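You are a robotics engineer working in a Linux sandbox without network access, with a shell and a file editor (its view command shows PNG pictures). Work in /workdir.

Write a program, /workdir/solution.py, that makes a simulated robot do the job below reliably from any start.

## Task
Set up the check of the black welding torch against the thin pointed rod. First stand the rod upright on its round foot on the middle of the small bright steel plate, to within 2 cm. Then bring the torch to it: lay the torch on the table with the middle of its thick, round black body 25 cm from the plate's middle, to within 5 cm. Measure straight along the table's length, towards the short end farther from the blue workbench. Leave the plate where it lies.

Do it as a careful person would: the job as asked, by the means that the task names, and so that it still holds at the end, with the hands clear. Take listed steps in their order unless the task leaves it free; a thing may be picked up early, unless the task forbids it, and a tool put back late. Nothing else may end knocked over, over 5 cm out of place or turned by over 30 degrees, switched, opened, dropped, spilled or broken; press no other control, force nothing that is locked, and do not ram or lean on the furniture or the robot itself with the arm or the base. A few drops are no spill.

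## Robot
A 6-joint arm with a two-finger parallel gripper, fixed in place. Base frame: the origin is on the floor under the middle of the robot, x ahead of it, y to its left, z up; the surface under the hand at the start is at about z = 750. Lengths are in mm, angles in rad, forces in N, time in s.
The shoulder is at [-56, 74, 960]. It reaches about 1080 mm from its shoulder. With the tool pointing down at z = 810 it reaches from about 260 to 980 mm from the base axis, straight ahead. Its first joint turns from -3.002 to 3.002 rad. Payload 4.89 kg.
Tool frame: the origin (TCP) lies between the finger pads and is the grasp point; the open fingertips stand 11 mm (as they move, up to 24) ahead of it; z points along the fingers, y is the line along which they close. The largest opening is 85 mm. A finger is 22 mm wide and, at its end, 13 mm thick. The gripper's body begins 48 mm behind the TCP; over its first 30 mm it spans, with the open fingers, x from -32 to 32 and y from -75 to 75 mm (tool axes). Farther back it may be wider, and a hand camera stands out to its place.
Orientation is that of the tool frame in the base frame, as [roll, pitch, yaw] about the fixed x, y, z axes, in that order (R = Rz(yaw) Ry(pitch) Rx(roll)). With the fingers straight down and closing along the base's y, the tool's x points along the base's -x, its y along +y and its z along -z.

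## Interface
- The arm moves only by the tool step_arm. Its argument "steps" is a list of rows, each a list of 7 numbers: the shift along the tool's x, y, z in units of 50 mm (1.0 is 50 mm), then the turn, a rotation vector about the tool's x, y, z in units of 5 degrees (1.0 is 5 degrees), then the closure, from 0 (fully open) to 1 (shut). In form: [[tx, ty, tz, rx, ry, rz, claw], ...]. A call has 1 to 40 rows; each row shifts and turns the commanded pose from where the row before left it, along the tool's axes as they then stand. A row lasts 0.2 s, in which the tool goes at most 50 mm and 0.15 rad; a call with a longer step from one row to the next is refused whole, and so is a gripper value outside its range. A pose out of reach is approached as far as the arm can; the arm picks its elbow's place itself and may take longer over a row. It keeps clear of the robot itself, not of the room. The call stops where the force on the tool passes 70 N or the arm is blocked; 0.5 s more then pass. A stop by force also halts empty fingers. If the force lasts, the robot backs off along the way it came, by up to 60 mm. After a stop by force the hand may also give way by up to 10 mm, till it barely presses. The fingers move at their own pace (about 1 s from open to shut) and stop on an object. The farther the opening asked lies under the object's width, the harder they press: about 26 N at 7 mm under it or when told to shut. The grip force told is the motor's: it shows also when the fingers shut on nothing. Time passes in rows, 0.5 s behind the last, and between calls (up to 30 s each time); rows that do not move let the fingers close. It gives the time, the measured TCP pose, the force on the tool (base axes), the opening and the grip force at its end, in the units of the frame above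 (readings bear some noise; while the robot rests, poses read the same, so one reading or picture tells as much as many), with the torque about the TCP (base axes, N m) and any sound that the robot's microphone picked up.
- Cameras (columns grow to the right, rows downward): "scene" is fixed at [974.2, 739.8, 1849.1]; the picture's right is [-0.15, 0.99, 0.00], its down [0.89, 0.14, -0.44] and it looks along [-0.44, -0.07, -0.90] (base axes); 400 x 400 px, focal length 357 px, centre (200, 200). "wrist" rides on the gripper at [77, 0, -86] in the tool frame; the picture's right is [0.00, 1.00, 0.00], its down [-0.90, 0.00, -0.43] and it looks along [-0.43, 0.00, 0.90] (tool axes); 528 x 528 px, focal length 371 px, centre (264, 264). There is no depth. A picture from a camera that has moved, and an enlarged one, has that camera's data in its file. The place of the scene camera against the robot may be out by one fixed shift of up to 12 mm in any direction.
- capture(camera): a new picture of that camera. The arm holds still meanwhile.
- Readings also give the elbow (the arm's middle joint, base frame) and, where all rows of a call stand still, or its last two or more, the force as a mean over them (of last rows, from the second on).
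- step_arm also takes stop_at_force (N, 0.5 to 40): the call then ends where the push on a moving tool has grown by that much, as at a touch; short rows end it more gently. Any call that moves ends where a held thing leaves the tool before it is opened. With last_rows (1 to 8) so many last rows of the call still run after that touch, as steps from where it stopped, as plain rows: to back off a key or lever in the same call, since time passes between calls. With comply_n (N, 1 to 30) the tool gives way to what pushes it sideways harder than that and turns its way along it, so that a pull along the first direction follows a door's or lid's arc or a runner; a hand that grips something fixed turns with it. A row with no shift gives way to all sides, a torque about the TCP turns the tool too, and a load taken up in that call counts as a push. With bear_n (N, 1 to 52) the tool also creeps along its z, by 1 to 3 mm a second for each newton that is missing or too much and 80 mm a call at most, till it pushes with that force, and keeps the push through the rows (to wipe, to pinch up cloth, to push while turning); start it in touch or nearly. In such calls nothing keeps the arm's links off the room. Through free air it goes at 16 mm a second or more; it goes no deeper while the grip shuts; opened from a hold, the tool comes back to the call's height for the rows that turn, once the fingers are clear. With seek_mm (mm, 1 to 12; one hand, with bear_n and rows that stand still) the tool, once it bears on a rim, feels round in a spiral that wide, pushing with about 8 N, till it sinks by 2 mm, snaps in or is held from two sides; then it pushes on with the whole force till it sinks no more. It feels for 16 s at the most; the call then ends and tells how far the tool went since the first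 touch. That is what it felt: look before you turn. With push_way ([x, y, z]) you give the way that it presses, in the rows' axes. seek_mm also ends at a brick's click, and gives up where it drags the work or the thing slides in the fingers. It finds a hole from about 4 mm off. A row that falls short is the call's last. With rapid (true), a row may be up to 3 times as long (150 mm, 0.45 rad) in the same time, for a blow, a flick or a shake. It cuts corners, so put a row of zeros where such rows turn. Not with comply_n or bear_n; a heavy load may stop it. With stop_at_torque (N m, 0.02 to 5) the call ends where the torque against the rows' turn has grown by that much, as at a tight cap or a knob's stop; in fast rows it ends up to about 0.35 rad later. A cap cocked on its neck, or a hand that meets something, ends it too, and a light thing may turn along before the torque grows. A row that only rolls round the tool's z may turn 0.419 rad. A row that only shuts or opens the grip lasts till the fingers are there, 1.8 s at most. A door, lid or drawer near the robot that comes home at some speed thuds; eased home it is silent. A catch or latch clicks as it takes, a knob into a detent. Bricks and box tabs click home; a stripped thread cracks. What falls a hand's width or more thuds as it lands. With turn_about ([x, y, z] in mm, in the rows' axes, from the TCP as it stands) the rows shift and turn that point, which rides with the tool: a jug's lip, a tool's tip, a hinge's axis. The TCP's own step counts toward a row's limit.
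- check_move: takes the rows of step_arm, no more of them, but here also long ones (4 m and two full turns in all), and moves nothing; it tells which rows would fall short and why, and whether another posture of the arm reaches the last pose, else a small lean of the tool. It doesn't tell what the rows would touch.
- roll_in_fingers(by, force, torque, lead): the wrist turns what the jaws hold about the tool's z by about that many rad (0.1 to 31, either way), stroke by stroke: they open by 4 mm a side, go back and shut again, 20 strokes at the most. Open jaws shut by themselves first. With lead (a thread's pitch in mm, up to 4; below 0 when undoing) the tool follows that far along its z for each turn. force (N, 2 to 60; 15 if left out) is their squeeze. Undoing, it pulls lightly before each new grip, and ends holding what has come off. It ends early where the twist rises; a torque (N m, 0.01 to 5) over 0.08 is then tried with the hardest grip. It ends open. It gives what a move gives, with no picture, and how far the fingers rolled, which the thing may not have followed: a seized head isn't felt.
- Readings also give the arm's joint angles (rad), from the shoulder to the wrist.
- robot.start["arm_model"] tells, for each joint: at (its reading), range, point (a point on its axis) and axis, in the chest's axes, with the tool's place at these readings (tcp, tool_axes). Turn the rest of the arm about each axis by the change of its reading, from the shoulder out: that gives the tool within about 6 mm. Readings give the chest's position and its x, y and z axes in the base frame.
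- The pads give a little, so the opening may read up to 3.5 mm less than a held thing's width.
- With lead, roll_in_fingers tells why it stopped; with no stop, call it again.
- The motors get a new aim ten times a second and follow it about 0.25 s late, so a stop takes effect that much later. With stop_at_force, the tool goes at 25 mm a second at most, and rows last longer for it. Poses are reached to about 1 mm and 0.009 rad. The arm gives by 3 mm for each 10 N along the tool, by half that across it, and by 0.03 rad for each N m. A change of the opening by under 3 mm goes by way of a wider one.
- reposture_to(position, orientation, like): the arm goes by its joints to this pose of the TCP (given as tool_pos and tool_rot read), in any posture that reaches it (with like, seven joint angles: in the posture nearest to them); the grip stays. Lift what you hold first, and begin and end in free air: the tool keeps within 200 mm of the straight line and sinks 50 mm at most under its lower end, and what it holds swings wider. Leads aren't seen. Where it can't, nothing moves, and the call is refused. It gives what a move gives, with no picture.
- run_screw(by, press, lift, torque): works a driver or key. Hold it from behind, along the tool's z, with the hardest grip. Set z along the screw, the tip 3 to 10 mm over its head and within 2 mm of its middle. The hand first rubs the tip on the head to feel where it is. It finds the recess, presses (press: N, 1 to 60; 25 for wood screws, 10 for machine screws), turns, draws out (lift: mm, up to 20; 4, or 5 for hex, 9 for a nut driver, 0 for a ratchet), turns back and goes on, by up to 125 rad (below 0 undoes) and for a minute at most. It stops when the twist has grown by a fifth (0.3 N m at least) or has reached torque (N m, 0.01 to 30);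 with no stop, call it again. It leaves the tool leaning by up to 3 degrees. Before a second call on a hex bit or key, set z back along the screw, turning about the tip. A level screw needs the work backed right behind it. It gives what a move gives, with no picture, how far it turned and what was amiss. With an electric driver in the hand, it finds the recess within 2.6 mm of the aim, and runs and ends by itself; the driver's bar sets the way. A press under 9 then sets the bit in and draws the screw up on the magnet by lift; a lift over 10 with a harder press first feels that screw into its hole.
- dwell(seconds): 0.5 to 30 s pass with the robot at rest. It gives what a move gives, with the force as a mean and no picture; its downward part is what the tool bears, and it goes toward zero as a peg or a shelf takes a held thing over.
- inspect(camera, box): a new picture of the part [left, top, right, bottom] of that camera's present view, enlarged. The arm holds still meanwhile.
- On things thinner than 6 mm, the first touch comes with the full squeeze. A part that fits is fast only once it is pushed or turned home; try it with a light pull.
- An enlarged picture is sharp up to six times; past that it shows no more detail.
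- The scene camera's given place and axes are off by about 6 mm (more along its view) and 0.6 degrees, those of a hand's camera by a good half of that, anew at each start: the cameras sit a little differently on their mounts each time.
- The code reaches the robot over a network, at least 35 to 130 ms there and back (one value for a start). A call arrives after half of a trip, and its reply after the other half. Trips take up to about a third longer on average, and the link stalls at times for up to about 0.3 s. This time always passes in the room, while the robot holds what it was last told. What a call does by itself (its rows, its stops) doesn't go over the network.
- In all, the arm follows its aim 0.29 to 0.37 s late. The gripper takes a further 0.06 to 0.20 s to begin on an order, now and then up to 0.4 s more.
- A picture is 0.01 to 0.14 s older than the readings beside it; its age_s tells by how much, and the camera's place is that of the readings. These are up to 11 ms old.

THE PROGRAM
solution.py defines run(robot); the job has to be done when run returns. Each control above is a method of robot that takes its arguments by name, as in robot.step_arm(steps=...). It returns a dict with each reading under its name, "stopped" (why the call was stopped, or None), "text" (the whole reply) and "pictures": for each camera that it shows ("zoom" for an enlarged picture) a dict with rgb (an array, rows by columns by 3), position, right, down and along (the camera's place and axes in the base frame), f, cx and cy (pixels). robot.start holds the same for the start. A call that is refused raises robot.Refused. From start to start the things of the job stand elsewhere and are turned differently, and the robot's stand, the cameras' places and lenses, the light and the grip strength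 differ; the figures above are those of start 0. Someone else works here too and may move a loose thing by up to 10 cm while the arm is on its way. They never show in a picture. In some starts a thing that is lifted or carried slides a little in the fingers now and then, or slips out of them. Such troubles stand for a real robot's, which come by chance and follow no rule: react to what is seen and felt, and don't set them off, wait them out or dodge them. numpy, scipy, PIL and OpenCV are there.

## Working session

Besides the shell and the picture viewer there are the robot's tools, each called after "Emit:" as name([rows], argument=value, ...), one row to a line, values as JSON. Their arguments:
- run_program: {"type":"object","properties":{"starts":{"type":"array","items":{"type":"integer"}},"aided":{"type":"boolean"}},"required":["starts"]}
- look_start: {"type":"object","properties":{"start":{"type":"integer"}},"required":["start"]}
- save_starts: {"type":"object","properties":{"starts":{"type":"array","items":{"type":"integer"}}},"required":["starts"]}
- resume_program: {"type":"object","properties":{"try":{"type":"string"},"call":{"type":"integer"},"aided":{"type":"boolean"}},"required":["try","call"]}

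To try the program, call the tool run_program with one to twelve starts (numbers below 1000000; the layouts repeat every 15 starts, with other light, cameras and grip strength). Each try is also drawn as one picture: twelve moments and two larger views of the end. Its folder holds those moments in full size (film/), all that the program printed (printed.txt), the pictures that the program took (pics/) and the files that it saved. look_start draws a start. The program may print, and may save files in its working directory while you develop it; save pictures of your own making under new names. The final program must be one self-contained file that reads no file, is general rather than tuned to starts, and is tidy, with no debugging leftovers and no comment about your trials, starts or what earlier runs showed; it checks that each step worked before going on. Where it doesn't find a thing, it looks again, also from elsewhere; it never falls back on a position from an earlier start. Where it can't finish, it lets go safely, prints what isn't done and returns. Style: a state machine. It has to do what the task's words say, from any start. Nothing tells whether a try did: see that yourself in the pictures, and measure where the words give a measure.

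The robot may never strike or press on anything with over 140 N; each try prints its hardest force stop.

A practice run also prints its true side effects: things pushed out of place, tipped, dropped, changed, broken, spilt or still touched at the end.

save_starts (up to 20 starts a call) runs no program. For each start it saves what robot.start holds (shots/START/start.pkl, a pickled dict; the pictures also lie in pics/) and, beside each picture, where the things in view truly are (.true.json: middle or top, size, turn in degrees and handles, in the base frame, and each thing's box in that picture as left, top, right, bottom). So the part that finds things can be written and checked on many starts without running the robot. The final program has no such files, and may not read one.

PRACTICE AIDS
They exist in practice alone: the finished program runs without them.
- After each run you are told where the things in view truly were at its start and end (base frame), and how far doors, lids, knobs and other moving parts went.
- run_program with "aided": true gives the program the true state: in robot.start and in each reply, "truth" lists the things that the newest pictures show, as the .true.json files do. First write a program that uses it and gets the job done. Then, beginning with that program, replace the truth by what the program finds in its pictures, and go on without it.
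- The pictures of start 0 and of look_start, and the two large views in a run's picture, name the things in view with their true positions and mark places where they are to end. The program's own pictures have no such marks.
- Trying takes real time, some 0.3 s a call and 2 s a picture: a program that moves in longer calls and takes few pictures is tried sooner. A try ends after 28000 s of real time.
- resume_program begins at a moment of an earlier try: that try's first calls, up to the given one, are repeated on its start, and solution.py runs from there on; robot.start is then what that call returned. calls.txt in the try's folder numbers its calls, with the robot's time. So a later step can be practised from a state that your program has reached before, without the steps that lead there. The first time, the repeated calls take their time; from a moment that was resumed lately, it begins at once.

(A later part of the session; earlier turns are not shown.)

View /workdir/v/a.png

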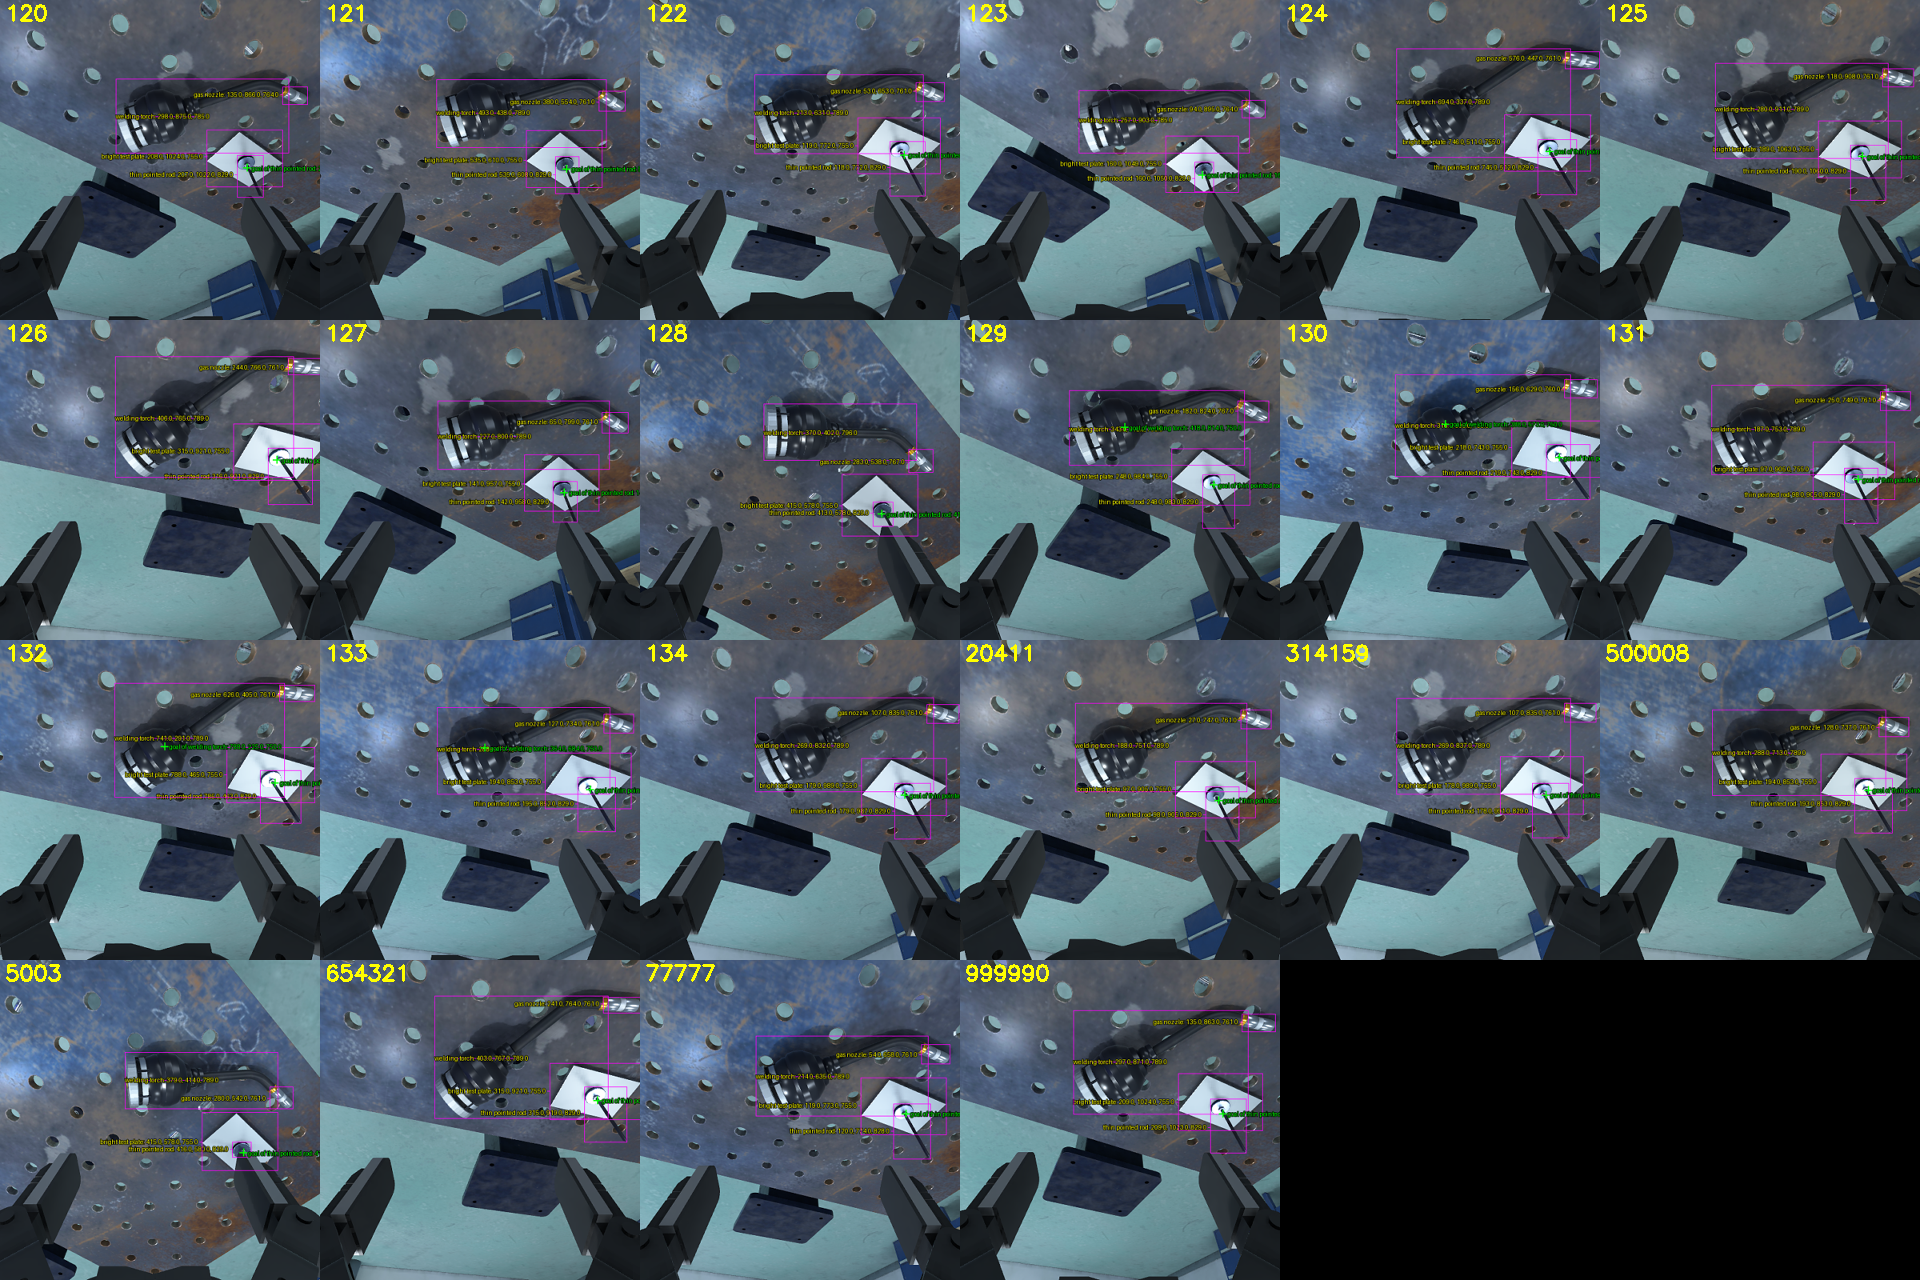

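```bash
cd /workdir && python3 - <<'EOF'
import cv2,glob,numpy as np
ims=[cv2.resize(cv2.imread(glob.glob(f'runs/03[78]_start{s}/film.png')[0])[660:820,860:1160],None,fx=3,fy=3,interpolation=cv2.INTER_CUBIC) for s in (129,130,132,133)]
cv2.imwrite('v/a.png',np.vstack([np.hstack(ims[:2]),np.hstack(ims[2:])]))
EOF
```

```text
(no output)
```

View /workdir/v/a.png

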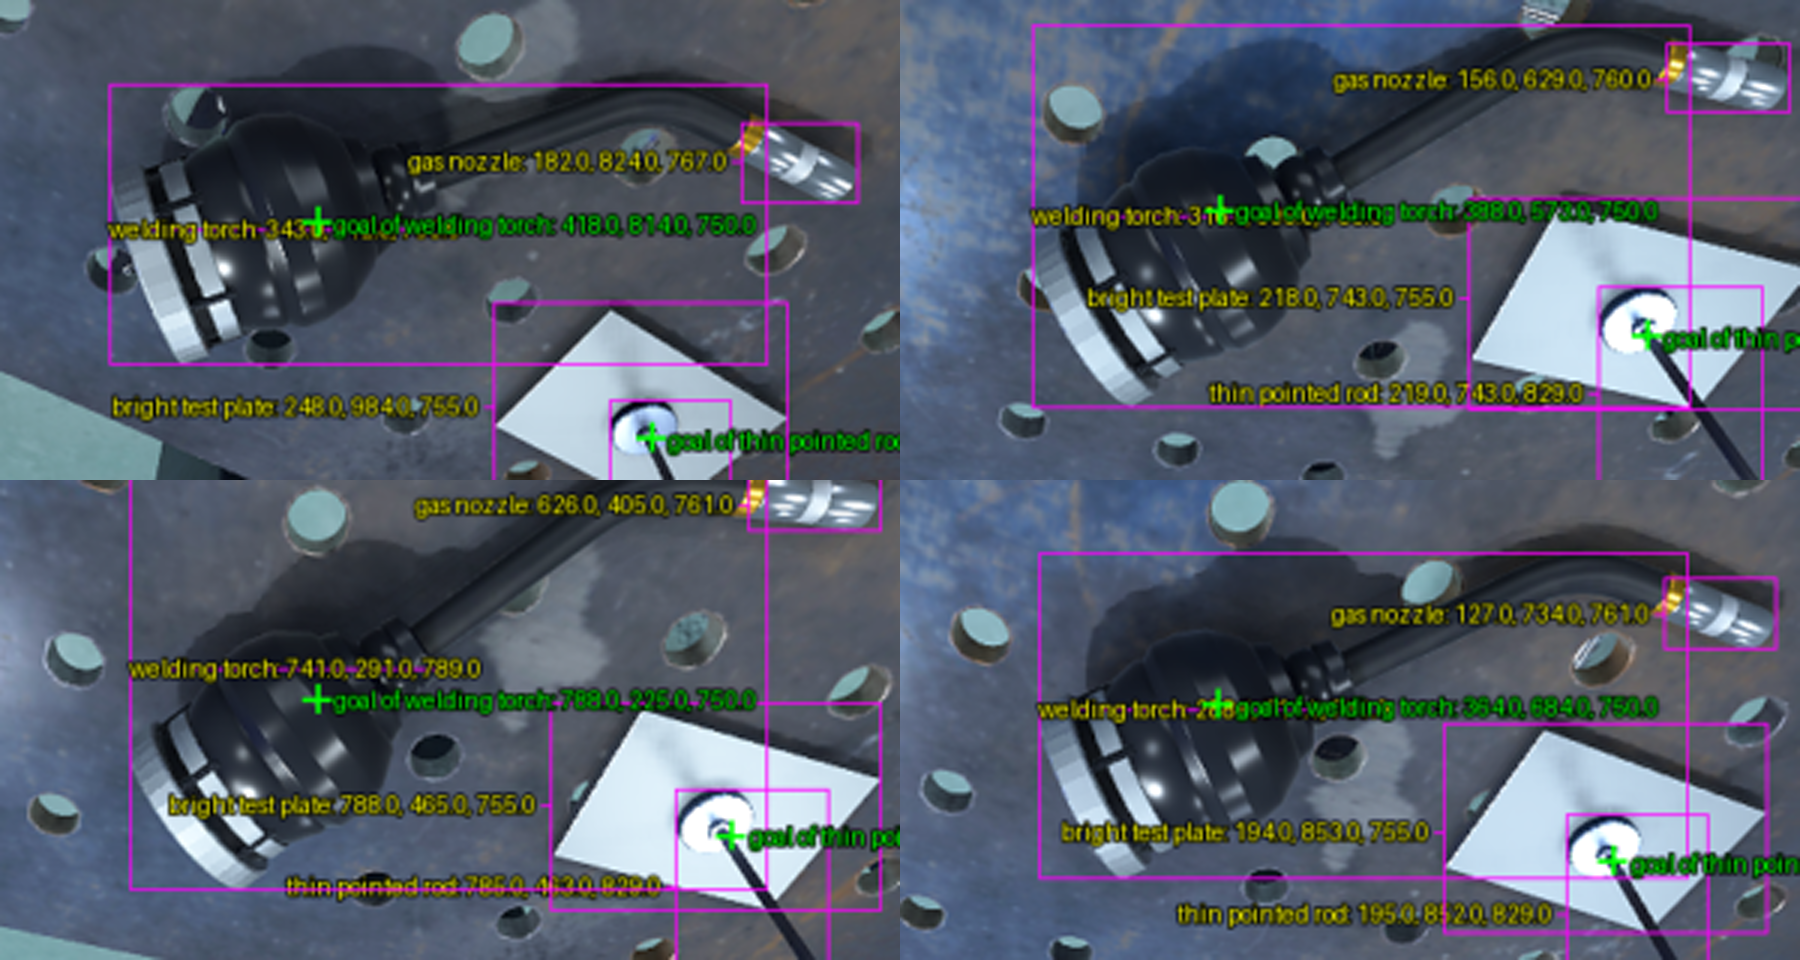

